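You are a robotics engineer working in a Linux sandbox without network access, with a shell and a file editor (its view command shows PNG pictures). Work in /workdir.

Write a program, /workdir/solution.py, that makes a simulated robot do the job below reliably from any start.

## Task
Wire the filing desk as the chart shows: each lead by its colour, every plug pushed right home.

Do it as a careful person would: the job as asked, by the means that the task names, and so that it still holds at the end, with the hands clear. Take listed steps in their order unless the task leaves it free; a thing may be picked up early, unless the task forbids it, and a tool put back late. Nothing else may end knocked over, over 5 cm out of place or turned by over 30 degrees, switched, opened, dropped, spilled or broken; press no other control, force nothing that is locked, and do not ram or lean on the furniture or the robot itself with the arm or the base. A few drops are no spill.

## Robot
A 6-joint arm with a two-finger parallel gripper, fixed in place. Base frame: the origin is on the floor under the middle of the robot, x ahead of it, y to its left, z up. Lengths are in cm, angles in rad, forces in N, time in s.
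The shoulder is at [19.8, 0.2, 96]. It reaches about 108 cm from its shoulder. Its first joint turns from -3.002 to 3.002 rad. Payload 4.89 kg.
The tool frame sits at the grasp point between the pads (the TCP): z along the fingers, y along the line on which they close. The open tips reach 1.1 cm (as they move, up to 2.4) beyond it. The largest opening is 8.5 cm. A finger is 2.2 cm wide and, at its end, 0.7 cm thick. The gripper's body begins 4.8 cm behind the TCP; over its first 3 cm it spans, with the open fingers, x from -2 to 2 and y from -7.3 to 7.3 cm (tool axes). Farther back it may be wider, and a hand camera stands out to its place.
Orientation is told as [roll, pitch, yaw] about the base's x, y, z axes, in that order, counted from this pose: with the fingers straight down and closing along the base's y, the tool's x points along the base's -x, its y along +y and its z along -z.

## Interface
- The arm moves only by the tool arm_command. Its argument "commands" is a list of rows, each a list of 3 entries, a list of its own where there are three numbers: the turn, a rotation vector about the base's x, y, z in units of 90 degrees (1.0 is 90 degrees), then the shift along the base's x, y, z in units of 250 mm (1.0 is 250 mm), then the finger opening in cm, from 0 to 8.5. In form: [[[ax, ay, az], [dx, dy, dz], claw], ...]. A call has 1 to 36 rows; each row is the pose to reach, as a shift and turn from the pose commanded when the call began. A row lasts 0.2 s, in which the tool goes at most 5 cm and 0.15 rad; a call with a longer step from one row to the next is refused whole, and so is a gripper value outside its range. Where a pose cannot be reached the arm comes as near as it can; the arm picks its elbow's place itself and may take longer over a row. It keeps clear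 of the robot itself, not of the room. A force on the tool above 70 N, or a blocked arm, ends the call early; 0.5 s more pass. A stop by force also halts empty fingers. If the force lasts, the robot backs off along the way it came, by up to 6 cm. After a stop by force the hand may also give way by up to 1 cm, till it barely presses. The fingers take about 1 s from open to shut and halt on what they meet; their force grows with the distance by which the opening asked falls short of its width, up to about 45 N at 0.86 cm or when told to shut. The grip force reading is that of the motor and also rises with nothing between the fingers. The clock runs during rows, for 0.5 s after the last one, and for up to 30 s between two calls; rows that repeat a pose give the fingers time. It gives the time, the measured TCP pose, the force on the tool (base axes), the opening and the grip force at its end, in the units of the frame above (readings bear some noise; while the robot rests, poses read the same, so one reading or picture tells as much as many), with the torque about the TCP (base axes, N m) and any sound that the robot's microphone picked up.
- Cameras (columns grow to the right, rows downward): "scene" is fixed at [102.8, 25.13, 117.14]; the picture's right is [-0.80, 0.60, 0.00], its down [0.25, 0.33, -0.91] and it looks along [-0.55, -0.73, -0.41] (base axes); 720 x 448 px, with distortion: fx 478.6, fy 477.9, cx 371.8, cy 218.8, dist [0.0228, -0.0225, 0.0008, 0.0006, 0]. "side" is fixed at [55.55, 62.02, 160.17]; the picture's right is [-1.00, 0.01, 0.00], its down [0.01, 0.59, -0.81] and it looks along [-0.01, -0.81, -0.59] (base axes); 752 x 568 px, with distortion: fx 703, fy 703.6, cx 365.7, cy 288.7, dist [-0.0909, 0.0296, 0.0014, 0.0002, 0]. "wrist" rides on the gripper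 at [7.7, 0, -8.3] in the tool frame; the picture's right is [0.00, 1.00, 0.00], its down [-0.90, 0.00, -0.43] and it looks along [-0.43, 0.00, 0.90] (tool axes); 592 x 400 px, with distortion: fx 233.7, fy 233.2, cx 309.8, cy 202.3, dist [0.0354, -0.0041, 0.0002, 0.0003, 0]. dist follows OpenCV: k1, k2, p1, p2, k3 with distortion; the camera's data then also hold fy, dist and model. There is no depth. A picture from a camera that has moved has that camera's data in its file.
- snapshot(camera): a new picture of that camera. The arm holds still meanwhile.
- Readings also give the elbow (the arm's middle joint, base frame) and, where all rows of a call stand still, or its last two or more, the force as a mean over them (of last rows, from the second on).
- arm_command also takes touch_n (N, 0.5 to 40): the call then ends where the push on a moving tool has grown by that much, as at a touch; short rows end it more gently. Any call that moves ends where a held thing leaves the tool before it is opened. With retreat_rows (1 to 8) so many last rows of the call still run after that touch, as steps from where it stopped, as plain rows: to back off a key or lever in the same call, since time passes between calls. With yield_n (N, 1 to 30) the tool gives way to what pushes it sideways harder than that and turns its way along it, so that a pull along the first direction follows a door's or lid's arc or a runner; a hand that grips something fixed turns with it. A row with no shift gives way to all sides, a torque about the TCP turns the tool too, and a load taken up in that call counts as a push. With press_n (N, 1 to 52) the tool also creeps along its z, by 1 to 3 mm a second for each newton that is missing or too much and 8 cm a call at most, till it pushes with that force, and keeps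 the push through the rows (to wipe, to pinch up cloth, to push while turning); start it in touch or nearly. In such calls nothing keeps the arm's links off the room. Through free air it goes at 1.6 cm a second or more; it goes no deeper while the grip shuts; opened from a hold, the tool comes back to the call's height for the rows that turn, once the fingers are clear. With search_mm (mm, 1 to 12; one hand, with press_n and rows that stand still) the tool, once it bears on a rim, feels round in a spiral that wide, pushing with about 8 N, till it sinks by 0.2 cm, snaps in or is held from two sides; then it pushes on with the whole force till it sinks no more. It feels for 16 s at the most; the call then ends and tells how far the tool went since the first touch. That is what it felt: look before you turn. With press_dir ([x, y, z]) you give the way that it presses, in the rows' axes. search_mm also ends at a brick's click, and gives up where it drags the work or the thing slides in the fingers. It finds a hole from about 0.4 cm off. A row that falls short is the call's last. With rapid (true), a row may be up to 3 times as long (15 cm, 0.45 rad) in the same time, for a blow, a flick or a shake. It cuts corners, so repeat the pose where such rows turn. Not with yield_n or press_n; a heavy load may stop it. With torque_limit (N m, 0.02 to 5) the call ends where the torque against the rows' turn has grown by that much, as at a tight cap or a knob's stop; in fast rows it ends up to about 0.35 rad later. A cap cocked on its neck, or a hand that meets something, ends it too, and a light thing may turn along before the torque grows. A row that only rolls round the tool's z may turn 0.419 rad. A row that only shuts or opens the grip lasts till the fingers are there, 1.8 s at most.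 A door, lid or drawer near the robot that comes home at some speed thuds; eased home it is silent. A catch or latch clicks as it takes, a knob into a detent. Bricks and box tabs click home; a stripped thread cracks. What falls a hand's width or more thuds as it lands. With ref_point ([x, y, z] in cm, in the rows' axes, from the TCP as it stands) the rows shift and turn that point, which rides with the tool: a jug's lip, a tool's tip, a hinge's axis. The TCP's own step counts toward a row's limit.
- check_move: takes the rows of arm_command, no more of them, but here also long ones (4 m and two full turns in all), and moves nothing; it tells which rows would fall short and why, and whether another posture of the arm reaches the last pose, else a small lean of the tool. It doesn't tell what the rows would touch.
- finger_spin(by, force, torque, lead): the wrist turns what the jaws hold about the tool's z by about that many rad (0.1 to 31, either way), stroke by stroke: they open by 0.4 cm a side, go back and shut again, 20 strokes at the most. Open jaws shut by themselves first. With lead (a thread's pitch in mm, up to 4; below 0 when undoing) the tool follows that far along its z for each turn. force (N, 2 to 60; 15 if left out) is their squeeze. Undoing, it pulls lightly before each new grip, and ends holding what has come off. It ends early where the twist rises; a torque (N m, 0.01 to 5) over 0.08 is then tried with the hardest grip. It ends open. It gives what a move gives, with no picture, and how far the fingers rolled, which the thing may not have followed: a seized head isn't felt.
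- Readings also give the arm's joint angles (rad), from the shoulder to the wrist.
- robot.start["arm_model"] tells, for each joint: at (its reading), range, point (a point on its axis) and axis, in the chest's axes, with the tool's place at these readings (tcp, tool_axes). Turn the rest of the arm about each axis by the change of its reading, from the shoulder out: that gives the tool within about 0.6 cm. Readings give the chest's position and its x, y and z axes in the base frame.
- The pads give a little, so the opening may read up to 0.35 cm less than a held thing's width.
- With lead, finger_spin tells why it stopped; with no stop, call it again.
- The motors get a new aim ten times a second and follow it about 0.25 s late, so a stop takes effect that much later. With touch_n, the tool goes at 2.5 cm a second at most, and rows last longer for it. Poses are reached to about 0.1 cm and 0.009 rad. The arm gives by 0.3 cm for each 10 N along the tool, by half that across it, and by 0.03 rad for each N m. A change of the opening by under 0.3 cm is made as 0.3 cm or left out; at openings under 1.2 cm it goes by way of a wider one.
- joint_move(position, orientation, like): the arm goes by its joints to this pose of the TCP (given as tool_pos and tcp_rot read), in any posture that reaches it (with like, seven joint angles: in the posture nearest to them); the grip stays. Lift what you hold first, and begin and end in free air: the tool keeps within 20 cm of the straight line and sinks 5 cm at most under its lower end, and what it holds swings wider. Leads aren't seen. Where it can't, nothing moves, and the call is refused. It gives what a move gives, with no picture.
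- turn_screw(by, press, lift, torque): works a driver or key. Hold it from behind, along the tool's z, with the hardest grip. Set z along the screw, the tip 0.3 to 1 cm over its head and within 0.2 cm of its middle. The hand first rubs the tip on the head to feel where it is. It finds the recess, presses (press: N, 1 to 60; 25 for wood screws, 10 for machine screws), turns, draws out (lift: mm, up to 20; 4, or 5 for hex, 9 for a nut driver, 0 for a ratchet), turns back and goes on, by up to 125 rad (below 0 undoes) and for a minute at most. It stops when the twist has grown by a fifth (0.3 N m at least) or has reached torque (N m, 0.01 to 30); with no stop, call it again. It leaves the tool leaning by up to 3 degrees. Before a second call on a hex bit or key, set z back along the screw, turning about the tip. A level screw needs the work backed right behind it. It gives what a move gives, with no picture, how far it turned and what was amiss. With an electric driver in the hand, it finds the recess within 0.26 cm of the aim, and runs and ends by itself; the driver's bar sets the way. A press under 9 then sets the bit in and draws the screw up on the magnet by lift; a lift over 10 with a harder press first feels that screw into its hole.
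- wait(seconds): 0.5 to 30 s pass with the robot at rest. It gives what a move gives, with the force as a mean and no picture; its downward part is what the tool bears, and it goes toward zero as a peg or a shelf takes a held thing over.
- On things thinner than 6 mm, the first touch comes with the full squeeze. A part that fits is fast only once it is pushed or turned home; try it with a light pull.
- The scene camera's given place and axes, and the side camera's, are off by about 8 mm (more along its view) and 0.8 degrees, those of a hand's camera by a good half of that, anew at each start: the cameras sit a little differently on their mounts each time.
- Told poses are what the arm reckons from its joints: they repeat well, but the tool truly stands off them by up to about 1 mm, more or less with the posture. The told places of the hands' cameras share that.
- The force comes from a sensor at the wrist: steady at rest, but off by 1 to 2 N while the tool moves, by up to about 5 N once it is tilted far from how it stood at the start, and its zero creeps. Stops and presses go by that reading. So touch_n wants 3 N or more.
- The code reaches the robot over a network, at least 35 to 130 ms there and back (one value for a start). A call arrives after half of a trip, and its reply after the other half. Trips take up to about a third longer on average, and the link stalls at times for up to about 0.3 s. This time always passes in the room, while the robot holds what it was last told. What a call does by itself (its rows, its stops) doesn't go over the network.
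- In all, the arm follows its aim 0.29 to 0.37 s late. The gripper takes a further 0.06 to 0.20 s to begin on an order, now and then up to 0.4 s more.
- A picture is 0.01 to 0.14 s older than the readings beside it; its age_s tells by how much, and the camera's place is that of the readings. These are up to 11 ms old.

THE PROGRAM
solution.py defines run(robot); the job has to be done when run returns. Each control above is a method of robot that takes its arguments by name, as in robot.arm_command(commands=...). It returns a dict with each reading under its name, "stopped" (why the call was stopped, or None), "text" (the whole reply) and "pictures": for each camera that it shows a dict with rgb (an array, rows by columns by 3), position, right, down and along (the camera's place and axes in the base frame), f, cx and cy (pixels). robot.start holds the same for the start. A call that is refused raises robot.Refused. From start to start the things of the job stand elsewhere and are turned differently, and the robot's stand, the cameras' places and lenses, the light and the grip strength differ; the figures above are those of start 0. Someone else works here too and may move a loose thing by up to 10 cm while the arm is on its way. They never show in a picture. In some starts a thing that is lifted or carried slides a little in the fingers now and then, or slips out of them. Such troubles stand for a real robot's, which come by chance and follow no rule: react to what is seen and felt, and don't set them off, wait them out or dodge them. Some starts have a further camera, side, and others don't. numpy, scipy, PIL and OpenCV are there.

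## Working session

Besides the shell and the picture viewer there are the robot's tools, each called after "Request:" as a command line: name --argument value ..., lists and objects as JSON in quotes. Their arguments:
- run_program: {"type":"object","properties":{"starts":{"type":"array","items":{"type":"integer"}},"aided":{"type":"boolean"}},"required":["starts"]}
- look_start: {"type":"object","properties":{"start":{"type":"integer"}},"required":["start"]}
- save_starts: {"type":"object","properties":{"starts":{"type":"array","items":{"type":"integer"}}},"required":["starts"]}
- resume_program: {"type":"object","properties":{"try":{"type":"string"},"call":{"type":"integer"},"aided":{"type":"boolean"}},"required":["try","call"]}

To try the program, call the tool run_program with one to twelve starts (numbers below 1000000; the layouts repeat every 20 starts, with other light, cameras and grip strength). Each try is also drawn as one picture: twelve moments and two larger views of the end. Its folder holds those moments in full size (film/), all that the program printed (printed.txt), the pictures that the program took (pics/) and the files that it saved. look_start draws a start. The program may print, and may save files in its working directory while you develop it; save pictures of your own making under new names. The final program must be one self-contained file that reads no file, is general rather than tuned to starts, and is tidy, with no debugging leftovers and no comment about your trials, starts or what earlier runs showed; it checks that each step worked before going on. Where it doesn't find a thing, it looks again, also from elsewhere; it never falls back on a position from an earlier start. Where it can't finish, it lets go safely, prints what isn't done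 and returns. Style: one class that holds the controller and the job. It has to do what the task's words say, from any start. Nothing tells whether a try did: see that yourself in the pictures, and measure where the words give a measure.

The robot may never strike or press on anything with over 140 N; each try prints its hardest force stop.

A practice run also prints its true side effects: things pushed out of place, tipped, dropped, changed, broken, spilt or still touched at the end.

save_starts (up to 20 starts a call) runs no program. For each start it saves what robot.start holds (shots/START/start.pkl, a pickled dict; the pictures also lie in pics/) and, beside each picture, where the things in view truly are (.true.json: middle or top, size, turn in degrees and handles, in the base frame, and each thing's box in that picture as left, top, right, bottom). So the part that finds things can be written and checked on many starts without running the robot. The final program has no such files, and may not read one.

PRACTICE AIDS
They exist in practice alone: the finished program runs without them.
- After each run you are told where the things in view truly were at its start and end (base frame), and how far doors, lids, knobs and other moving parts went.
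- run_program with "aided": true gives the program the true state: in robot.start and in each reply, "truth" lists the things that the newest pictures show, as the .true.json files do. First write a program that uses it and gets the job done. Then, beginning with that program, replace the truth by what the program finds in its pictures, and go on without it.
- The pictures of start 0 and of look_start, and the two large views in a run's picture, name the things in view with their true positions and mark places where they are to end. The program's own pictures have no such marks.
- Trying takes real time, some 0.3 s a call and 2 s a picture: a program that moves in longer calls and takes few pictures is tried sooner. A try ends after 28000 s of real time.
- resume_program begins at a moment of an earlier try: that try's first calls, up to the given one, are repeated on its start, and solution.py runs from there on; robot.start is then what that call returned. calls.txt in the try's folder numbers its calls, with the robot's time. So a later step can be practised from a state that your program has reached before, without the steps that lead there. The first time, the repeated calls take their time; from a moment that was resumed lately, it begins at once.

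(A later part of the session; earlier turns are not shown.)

```bash
cd /workdir && cat src/00_head.py src/10_camera.py src/20_motion.py src/50_find.py
```

```text
"""Wires the filing desk: seven leads, fourteen plugs, each pushed home in its socket.

Places are in cm in the row frame: x along the row of devices (to the right), y into
the sockets, z up. Its origin is on the desk, under the first socket.
"""
from collections import Counter, defaultdict, namedtuple
from itertools import permutations, product

import cv2
import numpy as np
from scipy import ndimage
from scipy.optimize import least_squares
from scipy.spatial.transform import Rotation

# name: left edge, right edge, depth, height of the top, colour of the front
DEVICES = {
    "signing unit": (-3.5, 3.5, 8.5, 7.6, (25, 115, 125)),
    "backup drive": (5.1, 11.9, 11.0, 9.6, (105, 108, 110)),
    "filing computer": (13.4, 38.0, 11.0, 7.9, (28, 28, 28)),
    "slip printer": (39.5, 50.3, 11.0, 8.7, (195, 185, 155)),
    "power unit": (51.7, 64.5, 10.0, 7.6, (205, 200, 198)),
    "line modem": (66.0, 76.2, 10.0, 7.6, (25, 52, 140)),
}
BOARD = (-6.1, 79.3, -0.4, 1.5)  # left edge, right edge, front edge, thickness
SOCKET_Z = 3.8
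# name: place along the row, kind
SOCKETS = {
    "signing unit DATA": (0.0, "usb"),
    "backup drive DATA": (8.5, "usb"),
    "filing computer BACKUP": (16.1, "usb"),
    "filing computer SIGN": (20.9, "usb"),
    "filing computer PRINT": (25.7, "usb"),
    "filing computer POWER": (30.5, "barrel"),
    "filing computer NET": (35.3, "net"),
    "slip printer DATA": (42.3, "usb"),
    "slip printer POWER": (47.5, "barrel"),
    "power unit A": (53.9, "barrel"),
    "power unit B": (58.1, "barrel"),
    "power unit C": (62.3, "barrel"),
    "line modem NET": (68.5, "net"),
    "line modem POWER": (73.7, "barrel"),
}
CHART = {
    "green": ("signing unit DATA", "filing computer SIGN"),
    "purple": ("backup drive DATA", "filing computer BACKUP"),
    "white": ("filing computer PRINT", "slip printer DATA"),
    "yellow": ("filing computer NET", "line modem NET"),
    "red": ("slip printer POWER", "power unit C"),
    "black": ("filing computer POWER", "power unit A"),
    "orange": ("power unit B", "line modem POWER"),
}
DESK = (-13.0, 86.0, -25.3)  # left edge, right edge, front edge
HUES = {"red": (-14, 10), "orange": (10, 34), "yellow": (37, 75), "green": (105, 160), "purple": (245, 295)}
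# kind: the body's width, height and length, and the length of the metal tip
PLUGS = {"usb": (1.7, 1.1, 2.4, 0.9), "net": (1.5, 1.3, 2.4, 1.4), "barrel": (1.2, 1.2, 2.4, 0.9)}
BOOT = (1.0, 0.36, 0.22)  # length, and radius at the body and at the cable
CABLE_RADIUS = 0.175
PLAN_Z = 0.6  # height of the plane onto which pictures of the desk are unwarped
HOME_Y = -1.3  # where the middle of a plug's body is once it is home

HOVER_Z = 13.5  # at this height of the tool the fingers clear the devices
CARRY_Z = 5.5  # at this height a held plug clears the plugs that are home
CAMERA_BEHIND = 7.7
FINGER_REACH = 2.41
GRIP_TILT = 0.12
SNAG_N = 7.0  # a move among the leads ends where it meets this force
SOCKET_HALF = {"usb": (0.64, 0.265), "net": (0.63, 0.44), "barrel": (0.31, 0.31)}

FINGERS_DOWN = np.diag([-1.0, 1.0, -1.0])
UP = np.array([0.0, 0.0, 1.0])
INWARD = np.array([0.0, 1.0, 0.0])

# purpose: "plug in" or "move" by the plug's body, or "pull" by its cable along a path
Grip = namedtuple("Grip", "cost purpose tips heading opening path", defaults=[None])


class GiveUp(Exception):
    """The job cannot go on."""


class DeskWirer:
    """The controller and the job."""

    # ---------------------------------------------------------------- cameras

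    def view(self, picture, on_wrist=True):
        """A picture with its camera's pose in the row frame, the mount's error taken out."""
        axes = np.array([picture["right"], picture["down"], picture["along"]], float).T
        place = np.array(picture["position"], float)
        if on_wrist:
            place = place + axes @ self.mount[:3]
            axes = axes @ Rotation.from_rotvec(self.mount[3:]).as_matrix()
        return {
            "rgb": picture["rgb"],
            "place": self.row_axes.T @ (place - self.row_origin),
            "axes": self.row_axes.T @ axes,
            "focal": np.array([picture["f"], picture.get("fy", picture["f"])], float),
            "centre": np.array([picture["cx"], picture["cy"]], float),
            "dist": np.array(picture.get("dist", np.zeros(5)), float),
        }

    @staticmethod
    def project(view, points):
        """Pixels of points; far outside the picture for points that the lens cannot see."""
        local = (np.asarray(points, float) - view["place"]) @ view["axes"]
        depth = np.maximum(local[..., 2], 1e-3)
        x, y = local[..., 0] / depth, local[..., 1] / depth
        k1, k2, p1, p2, k3 = view["dist"]
        r2 = np.minimum(x * x + y * y, 4.0)
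        radial = 1 + r2 * (k1 + r2 * (k2 + r2 * k3))
        bent = np.stack([x * radial + 2 * p1 * x * y + p2 * (r2 + 2 * x * x),
                         y * radial + p1 * (r2 + 2 * y * y) + 2 * p2 * x * y], -1)
        return np.clip(bent * view["focal"] + view["centre"], -5000, 5000)

    @staticmethod
    def rays(view, pixels):
        flat = (np.asarray(pixels, float).reshape(-1, 1, 2) - view["centre"]) / view["focal"]
        flat = cv2.undistortPoints(flat, np.eye(3), view["dist"])[:, 0]
        return np.c_[flat, np.ones(len(flat))] @ view["axes"].T

    @staticmethod
    def sample(image, pixels, border=cv2.BORDER_CONSTANT):
        """The image's values at pixels (an array of rows by columns by 2)."""
        return cv2.remap(image, pixels.astype(np.float32), None, cv2.INTER_LINEAR, borderMode=border)

    @staticmethod
    def in_picture(view, pixels, margin=1):
        rows, columns = view["rgb"].shape[:2]
        return ((pixels >= margin) & (pixels <= np.array([columns, rows]) - 1 - margin)).all(-1)

    @staticmethod
    def box_corners(low, high):
        return np.array([[x, y, z] for x in (low[0], high[0]) for y in (low[1], high[1])
                         for z in (low[2], high[2])], float)

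    # ----------------------------------------------------------------- motion

    def connect(self, robot):
        self.robot = robot
        self.reply = robot.start
        self.opening = 8.5
        self.sounds = ""
        self.mount = np.zeros(6)
        self.set_row(np.zeros(4))
        self.aim = self.base_pose()

    def base_pose(self):
        turn = Rotation.from_euler("xyz", self.reply["tcp_rot"]).as_matrix()
        return np.array(self.reply["tool_pos"], float), turn @ FINGERS_DOWN

    def pose(self, aimed=False):
        """The tool's place and axes in the row frame, as measured or as last commanded."""
        place, axes = self.aim if aimed else self.base_pose()
        return self.row_axes.T @ (place - self.row_origin), self.row_axes.T @ axes

    def force(self):
        return self.row_axes.T @ np.array(self.reply.get("mean force", self.reply["contact_force"]), float)

    @staticmethod
    def hand(heading=0.0, tilt=0.0, roll=0.0):
        """Tool axes: facing the sockets at heading 0, the fingers leaning forward by tilt."""
        return Rotation.from_euler("ZYX", [np.pi / 2 + heading, -tilt, roll]).as_matrix() @ FINGERS_DOWN

    def rows_through(self, waypoints, step, turn_step):
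        """Poses in the base frame, one for each row, along straight lines through the waypoints."""
        poses = []
        place, axes = self.aim
        for to_place, to_axes in waypoints:
            to_place = self.row_origin + self.row_axes @ np.asarray(to_place, float)
            to_axes = axes if to_axes is None else self.row_axes @ to_axes
            turn = Rotation.from_matrix(to_axes @ axes.T).as_rotvec()
            count = int(np.ceil(max(np.linalg.norm(to_place - place) / step, np.linalg.norm(turn) / turn_step, 1e-3)))
            poses += [(place + share * (to_place - place), Rotation.from_rotvec(share * turn).as_matrix() @ axes)
                      for share in np.arange(1, count + 1) / count]
            place, axes = to_place, to_axes
        return poses

    def as_rows(self, poses):
        place, axes = self.aim
        return [[(Rotation.from_matrix(a @ axes.T).as_rotvec() / (np.pi / 2)).tolist(),
                 ((p - place) / 25).tolist(), float(self.opening)] for p, a in poses]

    def in_reach(self, waypoints):
        rows = self.as_rows(self.rows_through(waypoints, 12.0, 0.4))
        self._calls = getattr(self, "_calls", 0) + 1  # DEV
        return "fall short" not in self.robot.check_move(commands=rows)["text"]

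    def follow(self, waypoints, opening=None, step=4.5, turn_step=0.14, hold=0, **options):
        """Moves through (place, axes) waypoints; tells whether it got there without a stop."""
        self.opening = self.opening if opening is None else opening
        poses = self.rows_through(waypoints, step, turn_step)
        poses += poses[-1:] * hold
        for first in range(0, len(poses), 36):
            part = poses[first:first + 36]
            rows = self.as_rows(part)
            self.reply = self.robot.arm_command(commands=rows, **options)
            self.sounds += str(self.reply.get("heard") or "")
            self.aim = place, axes = part[-1]
            self.trace(rows, options)  # DEV
            reached, turned = self.base_pose()
            off = np.linalg.norm(reached - place)
            free = np.linalg.norm(self.force()) < 3
            if self.reply["stopped"] or off > 0.5 + 0.04 * np.linalg.norm(self.force()):
                self.aim = reached, turned
                return False
            if free:
                share = 1.0 if off > 0.2 else 0.5
                turn = Rotation.from_matrix(turned @ axes.T).as_rotvec()
                self.aim = place + share * (reached - place), Rotation.from_rotvec(share * turn).as_matrix() @ axes
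        return True

    def move(self, place, axes=None, **options):
        return self.follow([(place, axes)], **options)

    def shift(self, by, **options):
        return self.move(self.pose(aimed=True)[0] + by, **options)

    def set_opening(self, opening):
        self.shift(0.0, opening=opening)

    def bear(self, direction, force, limit):
        """Edges along a direction till the tool pushes that hard or gets to the limit; tells whether it does push."""
        for _ in range(14):
            missing, left = force + self.force() @ direction, limit - self.pose()[0] @ direction
            if missing < 1.0 or left < 0.03:
                break
            if not self.shift(direction * np.clip(min(0.04 * missing, left + 0.15), 0.12, 0.35), step=0.2):
                break
        return force + self.force() @ direction < 1.0

    def relax(self):
        """Takes the push off whatever the tool bears on."""
        self.move(self.pose()[0])

    def give_way(self, otherwise):
        """A level step towards where a cable pulls the hand, or the given one if none does."""
        pull = self.force() * (1, 1, 0)
        return 2 * pull / np.linalg.norm(pull) if np.linalg.norm(pull) > 2 else otherwise

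    def rise(self):
        """Lifts the empty hand till it clears the devices, slipping out of a cable that it has caught."""
        for attempt in range(8):
            place = self.pose(aimed=True)[0]
            if place[2] > HOVER_Z - 0.3 or self.move((*place[:2], HOVER_Z), touch_n=max(SNAG_N, 3.5 * attempt)):
                return
            self.note("WARN rise stopped", self.force().round(1))  # DEV
            way_out = self.give_way(-2 * self.facing(2.4 * attempt)[1]) - UP
            self.shift(way_out, opening=min(self.opening + 1.0, 4.0), touch_n=SNAG_N)
        raise GiveUp("the hand is caught")

    def snapshot(self, camera="wrist"):
        picture = self.robot.snapshot(camera=camera)["pictures"][camera]
        self.keep(picture, camera)  # DEV
        return picture


    # ---------------------------------------------------------- finding the plugs

    def open_sockets(self, colour):
        return [socket for socket in CHART[colour] if socket not in self.seated]

    def is_loose(self, colour, pose, plan):
        """Whether a plug spotted in a plan is something other than one that is home."""
        homes = [(SOCKETS[socket][0], HOME_Y, SOCKET_Z) for socket in CHART[colour] if socket in self.seated]
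        return all(np.linalg.norm(self.on_plan(plan, home) - self.on_plan(plan, pose[:3])) * plan["step"] > 1.6
                   for home in homes)

    def misses_near(self, colour, place, radius):
        """How often taking hold of a lead has failed about here."""
        return sum(np.linalg.norm(place[:2] - miss[:2]) < radius for miss in self.misses[colour])

    def look_down(self, x, y, z=HOVER_Z):
        """A wrist picture with the camera over (x, y), as far as the room and the arm allow."""
        self.rise()
        place = np.array([np.clip(x, -12.0, 77.0), min(y + CAMERA_BEHIND, 1.5), z])
        for _ in range(4):
            if np.hypot(*(self.row_origin + self.row_axes @ place)[:2]) < 85 or self.in_reach([(place, self.hand())]):
                break
            place[1] -= 1.5
        self.move(place, self.hand(), hold=1)
        return self.snapshot()

    def survey(self, colours, near=None):
        """Looks along the desk till it has seen the loose plugs of these leads; notes their poses."""
        aside, y, z = ((0, -17, 21), (9, -12, 17), (-5, -19, 16), (4, -9, 24))[max(self.unseen[c] for c in colours) % 4]
        stations = list(np.arange(-1.0, 77.0, 19.0) + aside) + [-10.0] * (aside > 5)
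        near = self.pose()[0][0] if near is None else near
        if len(colours) == 1:
            stations = [near + aside] + sorted(stations, key=lambda x: abs(x - near))
        else:
            known = np.array([pose[0] for colour in colours for pose in self.loose[colour]] or stations)
            stations.sort(key=lambda x: (min(abs(x - known)) > 11, x if near < 38 else -x))
        spots = {colour: [] for colour in colours}
        for x in stations:
            self.tag = "survey"  # DEV
            plan = self.plan(self.look_down(x, y, z), (x - 17, DESK[2] - 3), (x + 17, 2), 0.1)
            for colour in colours:
                rough = [spot for spot in self.spot_plugs(plan, colour)
                         if spot[0] > 0.45 and abs(spot[1][0] - x) < 14.5 and self.is_loose(colour, spot[1], plan)]
                spots[colour] += [(score - 0.08 * self.misses_near(colour, pose, 1.5), pose) for score, pose in rough]
                spots[colour] = self.distinct(spots[colour], 1.8)[:len(self.open_sockets(colour))]
            if all(sum(spot[0] > 0.72 for spot in spots[colour]) == len(self.open_sockets(colour)) for colour in colours):
                break
        self.note("survey", {c: [(round(s, 2), p[[0, 1, 3]].round(1).tolist()) for s, p in spots[c]] for c in spots})  # DEV
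        for colour in colours:
            self.loose[colour] = [pose for _, pose in spots[colour]]
            self.unseen[colour] += sum(score > 0.62 for score, _ in spots[colour]) < len(self.open_sockets(colour))

    def examine(self, rough):
        """Plans of the desk round a place, seen from three sides."""
        side = 8 if self.pose()[0][0] > rough[0] else -8
        middle = np.clip(rough[0], -6.0, 71.0)
        pictures = [self.look_down(x, rough[1] + dy) for x, dy in
                    ((middle + side, -6.0), (middle - side, -6.0), (rough[0], 1.0))]
        return [self.plan(picture, rough[:2] - (12, 12), rough[:2] + (12, 9), 0.08) for picture in pictures]

    def recognise(self, colour, rough, plans):
        """The plug that the plans show near a rough pose: (likeness, pose), the pose None if there is none."""
        def apart(spot, pose):
            return np.linalg.norm(spot[1][:2] - pose[:2])

        seen = [[spot for spot in self.spot_plugs(plan, colour)
                 if spot[0] > 0.45 and apart(spot, rough) < 3.5 and self.is_loose(colour, spot[1], plan)] for plan in plans]
        if not any(seen):
            return 0.0, None
        best = max(sum(seen, []), key=lambda spot: spot[0] - 0.1 * apart(spot, rough))[1]
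        start, own, masked = best.copy(), [], []
        for plan, spots in zip(plans, seen):
            spots.sort(key=lambda spot: apart(spot, best))
            own += [spot[1][:2] for spot in spots[:1] if apart(spot, best) < 1.2]
            twins = [pose for score, pose in spots[1:len(self.open_sockets(colour))] if score > 0.65]
            beside = [self.outline_images(plan, colour, twin)[:2].min(0) < 0.15 for twin in twins]
            masked.append({**plan, "seen": plan["seen"] * ~np.any(beside, axis=0)})
        start[:2] = np.mean(own, axis=0)
        likeness, pose = self.fit_plug(masked, colour, start)
        self.note("close", colour, round(likeness, 2), pose.round(2), [[round(s[0], 2) for s in spots] for spots in seen])  # DEV
        return likeness, pose if likeness > 0.3 else start

    def trace_cable(self, colour, pose, plans):
        """Points half a centimetre apart along a plug's cable, from its boot on, as far as it is seen."""
        images = [cv2.GaussianBlur(np.maximum(plan["maps"][colour], 0.55 * np.max(list(plan["maps"].values()), axis=0)),
                                   (0, 0), 0.1 / plan["step"]) for plan in plans]
        bends, climbs = np.array(list(product((-0.6, *np.linspace(-0.3, 0.3, 7), 0.6), (-0.18, 0, 0.18)))).T
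        paths = self.plug_points(pose, [(0, -self.plug_size(colour)[2] / 2 - BOOT[0], 0)])[None]
        headings, scores, support = pose[3:4], np.zeros(1), np.ones((1, 1))
        for _ in range(6 * len(plans)):
            turned = headings[:, None] + bends
            ends = paths[:, -1:] + np.stack([0.5 * np.sin(turned), -0.5 * np.cos(turned), 0 * turned + climbs], -1)
            ends[..., 2] = np.maximum(ends[..., 2], CABLE_RADIUS)
            found = sum(self.read(plan, image, ends) for plan, image in zip(plans, images))
            found /= np.maximum(sum(self.read(plan, plan["seen"], ends) for plan in plans), 2)
            totals = scores[:, None] + found - 0.4 * abs(bends) - 0.1 * abs(climbs) - 0.02 * ends[..., 2]
            i, j = np.unravel_index(np.argsort(-totals, axis=None)[:200], totals.shape)
            paths, support = np.concatenate([paths[i], ends[i, j][:, None]], 1), np.c_[support[i], found[i, j]]
            headings, scores = turned[i, j], totals[i, j]
        lost = np.flatnonzero(np.r_[np.maximum(support[0, 1:], support[0, :-1]), 0] < 0.4)[0]
        return paths[0, :max(lost, 1)]

    def clutter(self, colour, pose, cable, plans):
        """Points, 0.2 cm apart, that things other than this plug and its cable fill."""
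        low, high = cable[:, :2].min(0) - 7, cable[:, :2].max(0) + 7
        points = np.mgrid[low[0]:high[0]:0.2, low[1]:high[1]:0.2, 0.2:4.9:0.2].reshape(3, -1).T
        views = []
        for plan in plans:
            body, boot, metal = self.outline_images(plan, colour, pose)
            line = cv2.polylines(np.ones(body.shape, np.uint8), [self.on_plan(plan, cable).round().astype(np.int32)], False, 0)
            outside = np.min([body, boot, metal, ndimage.distance_transform_edt(line) * plan["step"] - 0.25], axis=0)
            blocked = np.max([*plan["maps"].values(), outside < 0.1, 1 - plan["seen"]], axis=0)
            points = points[self.read(plan, 1 - blocked, points) < 0.5]
            foreign = {"white": (outside if colour == "black" else metal) > 0.25, "black": metal > 0.25, colour: outside > 0.3}
            views.append([found * foreign.get(name, 1) for name, found in plan["maps"].items()])
        sightings = sum(np.array([self.read(plan, found, points) > 0.5 for found in maps], int) for plan, maps in zip(plans, views))
        return points[sightings.max(0) >= 2]
```

```bash
cd /workdir && cat src/60_hands.py
```

```text
    # ------------------------------------------------------------ handling a plug

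    def tool_at(self, tips, heading, tilt=GRIP_TILT):
        """The tool's pose that has the middle of the fingertips here."""
        axes = self.hand(heading, tilt)
        return tips - FINGER_REACH * axes[:, 2], axes

    @staticmethod
    def facing(heading):
        """Level unit vectors to the right of a heading and along it."""
        return np.array([[np.cos(heading), np.sin(heading), 0], [-np.sin(heading), np.cos(heading), 0]])

    def hand_is_clear(self, grip):
        """Whether the hand stays off the board, the devices and the plugs that are home."""
        half = grip.opening / 2
        outline = ((1.1, half + 0.7, 2.4), (0.9, half + 1.35, 1.7), (1.4, half + 1.4, -1.6), (1.3, half + 2.7, -2.6),
                   (1.95, half + 1.5, -3.2), (1.1, half / 2 + 4.0, -4.9), (1.95, half / 2 + 2.2, -5.5), (1.1, 6.7, -7.2))
        spread = list(product((-1, 0, 1), np.linspace(-1, 1, 9), (1,)))
        local = np.r_[(np.array(outline)[:, None] * spread).reshape(-1, 3), self.box_corners((6, -2.5, -7), (10, 2.5, -7))]
        place, axes = self.tool_at(grip.tips, grip.heading)
        x, y, z = (place + local @ axes.T).T
        blocks = [BOARD] + [(left - 0.8, right + 0.8, 0.0, top) for left, right, _, top, _ in DEVICES.values()]
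        for socket in self.seated:
            middle, half = SOCKETS[socket][0], PLUGS[SOCKETS[socket][1]][0] / 2
            blocks += [(middle - half, middle + half, -2.6, 4.5), (middle - 0.3, middle + 0.3, -4.0, 4.2)]
        return not any(((x > left - 0.15) & (x < right + 0.15) & (y > front - 0.15) & (z < top + 0.2)).any()
                       for left, right, front, top in blocks)

    def body_grips(self, colour, pose, clutter):
        """The ways to take a plug by its body, each with the cost of its roundabout."""
        width, height = self.plug_size(colour)[:2]
        across, along = self.facing(pose[3]) @ (clutter - pose[:3]).T
        beneath = (abs(across) < width / 2 + 0.7) & (abs(along) < 2.2) & (clutter[:, 2] < pose[2])
        propped = pose[2] > height / 2 + (0.2 if beneath.sum() > 10 else 0.8)
        for back, left, right in product((0.6, 0.9, 1.2, 1.5, 0.1, -0.5, -1.1), (0.6, 0.3), (0.6, 0.3)):
            direct = back > 0.5 and not propped
            tips = self.plug_points(np.r_[pose[:5], 0], ((right - left) / 2, -back, 0))
            raised = max(tips[2] - height / 2, 0.0)
            tips[2] = 0.38 + max(raised - (0.1 if direct else 0.9), 0.0)
            cost = 0.05 * abs(back - 0.6) + 0.08 * (1.2 - left - right) + (0.0 if direct else 0.2)
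            yield Grip(cost, "plug in" if direct else "move", tips, pose[3], width + left + right)

    def cable_grips(self, pose, cable, clutter):
        """The ways to draw a plug to a clearer place by its cable, each with the cost of its roundabout."""
        for i, side in product(range(1, len(cable) - 1), (0, -1, 1)):
            away = (cable[min(i + 2, len(cable) - 1)] - cable[max(i - 2, 0)]) * (1, 1, 0)
            away /= np.linalg.norm(away)
            heading = (np.arctan2(-away[0], away[1]) + np.pi / 2) % np.pi - np.pi / 2
            tips = np.r_[cable[i, :2], max(cable[i, 2] - 1.0, 0.16)]
            onward = (away - 1.5 * INWARD) / np.linalg.norm(away - 1.5 * INWARD) * np.clip(pose[1] + 14, 3.0, 7.5)
            if side:
                onward = np.array([5.0 * side, np.clip(-13 - pose[1], -2, 4), 0])
            path = np.cumsum([2.5 * away * [1, away[1] < 0, 0], onward], axis=0)
            path[:, 1] = np.maximum(path[:, 1], min(DESK[2] + 1.0 - tips[1], 0))
            end = (pose[:3] + path[1])[:2]
            crowd = np.count_nonzero(np.linalg.norm(clutter[:, :2] - end, axis=1) < 2.2)
            astray = np.linalg.norm(end - np.clip(end, (-5, -17), (77, -10))) + max(5 - np.linalg.norm(path[1]), 0)
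            cost = 0.35 + 0.01 * i + 0.1 * cable[i, 2] + 0.05 * abs(side) + 0.04 * astray + min(crowd / 2000, 0.2)
            yield Grip(cost, "pull", tips, heading, 1.6, path)

    def disturbance(self, grip, clutter):
        """The cost of what else a grip comes down on, takes between the fingers or runs into."""
        across, along = self.facing(grip.heading) @ (clutter - grip.tips).T
        above = clutter[:, 2] - grip.tips[2]
        beside = abs(across) - grip.opening / 2
        met = (above > (0.0 if grip.purpose == "pull" else 0.3)) & (abs(along + GRIP_TILT * above) < 1.25)
        brushed = beside < np.interp(above, (0.6, 0.8, 3.8, 4.8), (0.75, 1.4, 1.4, 2.7))
        volume = (met * np.where(beside < 0.6, 1.0, 0.2 * brushed)).sum() * 0.2 ** 3
        if grip.purpose != "pull":
            return 1.5 * volume
        way = grip.tips + np.r_[np.linspace(0, grip.path[0], 3), np.linspace(*grip.path, 8)[1:]]
        struck = (np.linalg.norm(clutter[above > 0.7, None, :2] - way[:, :2], axis=-1) < 1.1).sum(0) > 10
        return 1.5 * volume + 0.5 * np.maximum.accumulate(struck).mean()

    def choose_grip(self, colour, pose, cable, clutter, body_cost):
        """The grip that costs least, or None if the hand cannot get at the plug."""
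        grips = [grip._replace(cost=grip.cost + body_cost) for grip in self.body_grips(colour, pose, clutter)]
        grips += self.cable_grips(pose, cable, clutter)
        grips = [grip._replace(cost=grip.cost + self.disturbance(grip, clutter) + 0.2 * self.misses_near(colour, grip.tips, 0.8))
                 for grip in grips if np.isfinite(grip.cost) and self.hand_is_clear(grip)]
        self.note("grips", {p: round(min([g.cost for g in grips if g.purpose == p] + [9]), 2) for p in ("plug in", "move", "pull")}, len(cable))  # DEV
        return min(grips, key=lambda grip: grip.cost, default=None)

    def holds(self, colour):
        return -0.16 < self.reply["grip_width"] - self.plug_size(colour)[0] < 0.11

    def reach_down(self, tips, heading, opening, tilt=GRIP_TILT):
        """Lowers the open fingers to a place; tells whether they got there."""
        place, axes = self.tool_at(tips, heading, tilt)
        self.follow([((*place[:2], HOVER_Z), axes), ((*place[:2], max(place[2] + 2.0, 8.0)), None)], opening=opening)
        self.move(place, axes, step=0.5, touch_n=5)
        return np.linalg.norm(self.pose()[0] - place) < 0.45

    def let_go(self, opening):
        """Opens the fingers where they are and lifts them away."""
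        self.set_opening(opening)
        self.rise()

    def pick(self, colour, pose, grip):
        """Takes a plug, levelling it on the desk in a light grip, and lifts it; tells whether it is held."""
        width, height = self.plug_size(colour)[:2]
        if not self.reach_down(grip.tips, grip.heading, grip.opening):
            self.note("WARN descent stopped", self.pose()[0].round(2), self.force().round(1))  # DEV
            return False
        self.set_opening(width - 0.15)
        middle = pose[:3].copy()
        before = self.pose()[0][2], self.reply["grip_width"], self.reply["grasp_force"]  # DEV
        if grip.purpose == "plug in" and self.reply["grasp_force"] > 5:
            self.bear(-UP, 13.0, 0.05 - FINGER_REACH)
            pressed = self.pose()[0][2], self.force()[2]  # DEV
            self.relax()
            middle[2] = height / 2
            self.note("pressed", np.round(before, 2), np.round(pressed, 2), self.pose()[0][2].round(2), self.force()[2].round(1))  # DEV
        self.set_opening(0.0)
        self.note("gripped", colour, self.reply["grip_width"], grip.purpose, round(grip.cost, 2), grip.tips.round(2), grip.opening)  # DEV
        if not self.holds(colour):
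            return False
        place, axes = self.pose()
        self.held = axes.T @ (middle - place) * [1, 0, 1]
        behind = place - 1.5 * self.facing(grip.heading)[1]
        lifting = [(place + 0.6 * UP, None), (behind + 2 * UP, None), (behind + max(CARRY_Z - middle[2], 3) * UP, None)]
        return self.follow(lifting, step=0.5, touch_n=SNAG_N + 3) and self.holds(colour)

    def pull_out(self, grip):
        """Draws a plug out from under other things by its cable; tells whether the cable came along."""
        if not self.reach_down(grip.tips, grip.heading, grip.opening):
            return False
        self.set_opening(0.0)
        self.note("pinched", self.reply["grip_width"], round(grip.cost, 2), grip.tips.round(2), round(grip.heading, 2))  # DEV
        if not 0.1 < self.reply["grip_width"] < 0.8:
            return False
        place = self.pose()[0] + 0.7 * UP
        first, last = place + grip.path
        turned = self.hand(0.4 * grip.heading, GRIP_TILT)
        if self.follow([(place, None), (first, None), (last, turned), (last - 0.5 * UP, None)], step=0.5, touch_n=SNAG_N):
            return True
        self.shift(self.give_way(0.0), touch_n=SNAG_N)
        return False

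    def carrying(self, middle):
        """The tool's pose that holds the plug level, facing the sockets, with its middle here."""
        axes = self.hand(0.0, GRIP_TILT)
        return np.asarray(middle, float) - axes @ self.held, axes

    def held_middle(self):
        place, axes = self.pose()
        return place + axes @ self.held

    def carry(self, colour, x, y):
        """Brings the held plug over a place, facing the sockets; tells whether it got there."""
        now = self.held_middle()
        lifted = np.array([now[0], min(now[1], -5.0), CARRY_Z])
        lane = np.clip(now[1], -14.0, -8.0) if abs(now[0] - x) > 3 else min(lifted[1], y)
        turned = now[0] + np.clip(x - now[0], -6.0, 6.0), min(lane, lifted[1] + 3), CARRY_Z
        waypoints = [(self.pose()[0] + lifted - now, None), self.carrying(turned),
                     self.carrying((x, max(lane, -8.0), CARRY_Z)), self.carrying((x, y, CARRY_Z))]
        return self.follow(waypoints, step=1.0, touch_n=SNAG_N) and self.holds(colour)

    def insert(self, colour, socket):
        """Pushes the held plug into a socket; tells how it went: "home", "part way" or "missed"."""
        _, _, length, tip = self.plug_size(colour)
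        touching = -length / 2 - tip
        if not self.carry(colour, SOCKETS[socket][0], touching - 1.0):
            return "missed"
        for dx, dz in ((0, 0), (0, -0.17), (0, 0.17), (0.17, 0), (-0.17, 0)):
            x, z = SOCKETS[socket][0] + dx, SOCKET_Z + dz
            if not (self.move(*self.carrying((x, touching - 0.7, z)), step=0.5, touch_n=SNAG_N) and self.holds(colour)):
                break
            earlier = len(self.sounds)
            self.move(*self.carrying((x, touching - 0.1, z)), step=0.3)
            deepest = self.carrying((x, HOME_Y + 0.4, z))[0][1]
            self.bear(INWARD, 4.0, deepest)
            met = self.held_middle()[1]
            first = (self.held_middle() - (x, touching, z)).round(2), self.force().round(1)  # DEV
            self.bear(INWARD, 17.0, deepest)
            second = (self.held_middle() - (x, touching, z)).round(2), self.force().round(1)  # DEV
            home = False
            if self.held_middle()[1] > min(met + 0.16, touching + 0.6):
                for force in (25.0, 33.0, 41.0, 48.0):
                    snapped = "snap" in self.sounds[earlier:]
                    home = self.bear(INWARD, force, deepest) and snapped
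                    if snapped:
                        break
            self.note("push", colour, socket, dx, dz, *first, *second, (self.held_middle()[1] - HOME_Y).round(2), self.force().round(1), home)  # DEV
            if home or self.held_middle()[1] > touching + 0.65:
                self.relax()
                return "home" if home else "part way"
            self.move(*self.carrying((x, touching - 0.7, z)), step=0.5)
        return "missed"

    def shove_home(self, colour, socket):
        """Pushes a plug that sticks in its socket from behind; tells whether it is home."""
        width, _, length, _ = self.plug_size(colour)
        rear = HOME_Y - length / 2 - 1.1
        home = False
        if self.reach_down(np.array([SOCKETS[socket][0], rear - 1.2, SOCKET_Z - 0.6]), 0.0, width + 0.6, 0.0):
            self.set_opening(0.85)
            for force in (15.0, 32.0, 42.0, 52.0):
                firm = self.bear(INWARD, force, rear + 0.4)
                home = firm and force > 30 and self.pose()[0][1] > rear - 0.1
                if home or not firm:
                    break
            self.note("shove", colour, socket, round(self.pose()[0][1] - rear, 2), self.force().round(1), self.reply["grip_width"], home)  # DEV
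            self.move(self.pose()[0] - 0.3 * INWARD)
        self.let_go(width + 0.6)
        return home

    def lay_down(self, colour, near):
        """Lays the held plug on a bare piece of the desk; returns its rough pose, or None if it cannot."""
        if not (self.carry(colour, near, -8.0) and self.move(*self.carrying((near, -6.0, 9.0)), hold=1, touch_n=SNAG_N)):
            return None
        self.tag = ("bare", colour)  # DEV
        plan = self.plan(self.snapshot(), (near - 14, -21), (near + 14, 0), 0.1)
        taken = np.max([found for name, found in plan["maps"].items() if name != colour] + [1 - plan["seen"]], axis=0)
        own = cv2.morphologyEx(plan["maps"][colour], cv2.MORPH_OPEN, np.ones((9, 9), np.uint8))
        room = ndimage.distance_transform_edt(np.maximum(taken, own) < 0.6) * plan["step"]
        spots = np.array([(x, y, 0.0) for x in np.arange(near - 8, near + 8.1, 0.5) for y in np.arange(-16, -5.4, 0.5)])
        body = np.array([(0, 1.5, 0), (0, 0, 0), (0, -1.0, 0), (0, -2.5, 0)])
        clear = np.minimum(self.read(plan, room, spots[:, None] + body) + [0.8, 0, 0, 0.8], 2.6).min(1)
        merit = clear - 0.04 * abs(spots[:, 0] - near) - 0.02 * abs(spots[:, 1] + 8)
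        for anchor in (SOCKETS[socket][0] for socket in CHART[colour] if socket in self.seated):
            slack = max(abs(near - anchor) + 3, 18.0)
            merit -= 0.3 * np.maximum(np.hypot(spots[:, 0] - anchor, spots[:, 1]) - slack, 0)
        x, y, _ = spots[np.argmax(merit - [0.3 * self.misses_near(colour, spot, 2.5) for spot in spots])]
        height = self.plug_size(colour)[1] / 2
        self.note("lay down", colour, x, y, clear.max().round(1))  # DEV
        if not self.follow([self.carrying((x, y, CARRY_Z)), self.carrying((x, y, height + 1.5))], step=1.0, touch_n=SNAG_N):
            return None
        self.move(*self.carrying((x, y, height)), step=0.3, touch_n=4)
        self.let_go(self.plug_size(colour)[0] + 1.2)
        return np.array([x, y, height, 0, 0, 0])

    def release(self, opening):
        """Lowers whatever is in the fingers to the desk where it is, and lets go of it."""
        place = self.pose()[0]
        if self.reply["grip_width"] > 0.1 and self.reply["grasp_force"] > 5 and place[2] > 4.5:
            place[1] = min(place[1], -6.0)
            self.follow([(place, None), ((*place[:2], 3.3), None)], step=0.5, touch_n=5)
        self.let_go(max(self.opening, opening))
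```

```bash
cd /workdir && for s in 146 147 150 151 154 161; do echo "== $s"; grep -c . runs/020_start$s/printed.txt; grep -E "not done|stopped:" runs/020_start$s/printed.txt; done; python3 dev/lg.py 020_start146 | tail -n +151 | grep -v review | head -60; grep -n "pop" runs/020_start146/printed.txt | head
```

```text
== 146
0
== 147
0
== 150
0
== 151
0
== 154
0
== 161
0
1593.3 c1212 lay down orange 61.1 -11.5 2.6
1610.4 c1223 close orange 0.34 [61.48 -9.16 1.46 -0.07 -0.55 -0.46]
1616.4 c1226 pinched 0.28 2.35 [61.53 -12.46 2.15] 0.53
1626.2 c1229 PLUG orange power unit B False
1632.8 c1238 close orange 0.33 [62.11 -11.74 0.79 0.23 -0.04 -0.04]
1639.5 c1241 pinched 0.23 1.52 [62.8 -14.86 0.16] 0.17
1650.5 c1245 PLUG orange power unit B False
1686.7 c1285 shove white filing computer PRINT 0.01 [2.1 -34.5 7.6] 0.87 True
1705.5 c1298 shove yellow filing computer NET -0.02 [0.9 -34.5 7.8] 0.87 True
1723.5 c1311 shove white slip printer DATA 0.01 [0. -34.4 7.1] 0.81 True
1738.8 c1325 close black 0.64 [44.06 -14.74 0.57 -0.9 -0. 0.01]
1749.9 c1332 gripped black 1.2 plug in 0.0 [43.59 -15.11 0.38] 2.4
1772.7 c1344 push 0 0 [-0.04 0.06 -0.02] [-1.8 -5. -0.1] [-0.04 0.41 0.01] [-1.8 -17.2 3. ] 0.05 [-2.5 -33. 5.1] True
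1778.6 c1347 PLUG black power unit A True
1799.1 c1368 close orange 0.09 [73.35 -1.63 1.13 -0.15 0.17 -0.36]
1799.1 c1368 PLUG orange power unit B False
1817.6 c1386 close orange 0.21 [62.6 -14.74 0.74 2.73 0.02 0.25]
1832.2 c1396 pinched 0.28 3.59 [56.43 -8.85 0.16] 1.34
1843.0 c1400 PLUG orange power unit B False
1851.1 c1408 close orange 0.41 [61.21 -13.56 0.73 0.41 0.01 0.05]
1857.7 c1411 pinched 0.23 0.47 [62.23 -16.57 0.16] 0.14
1868.5 c1414 PLUG orange power unit B False
  ok: orange
1942.7 c1475 shove yellow line modem NET -0.01 [-2.5 -31.3 5. ] 0.76 True
1961.5 c1488 shove white slip printer DATA -0.01 [-0.3 -36.1 8.9] 0.92 True
1979.9 c1501 shove white filing computer PRINT 0.03 [0.2 -33.5 7.2] 0.87 True
1998.7 c1514 shove yellow filing computer NET -0.03 [0.5 -36. 7.1] 0.87 True
end 2007.7
```

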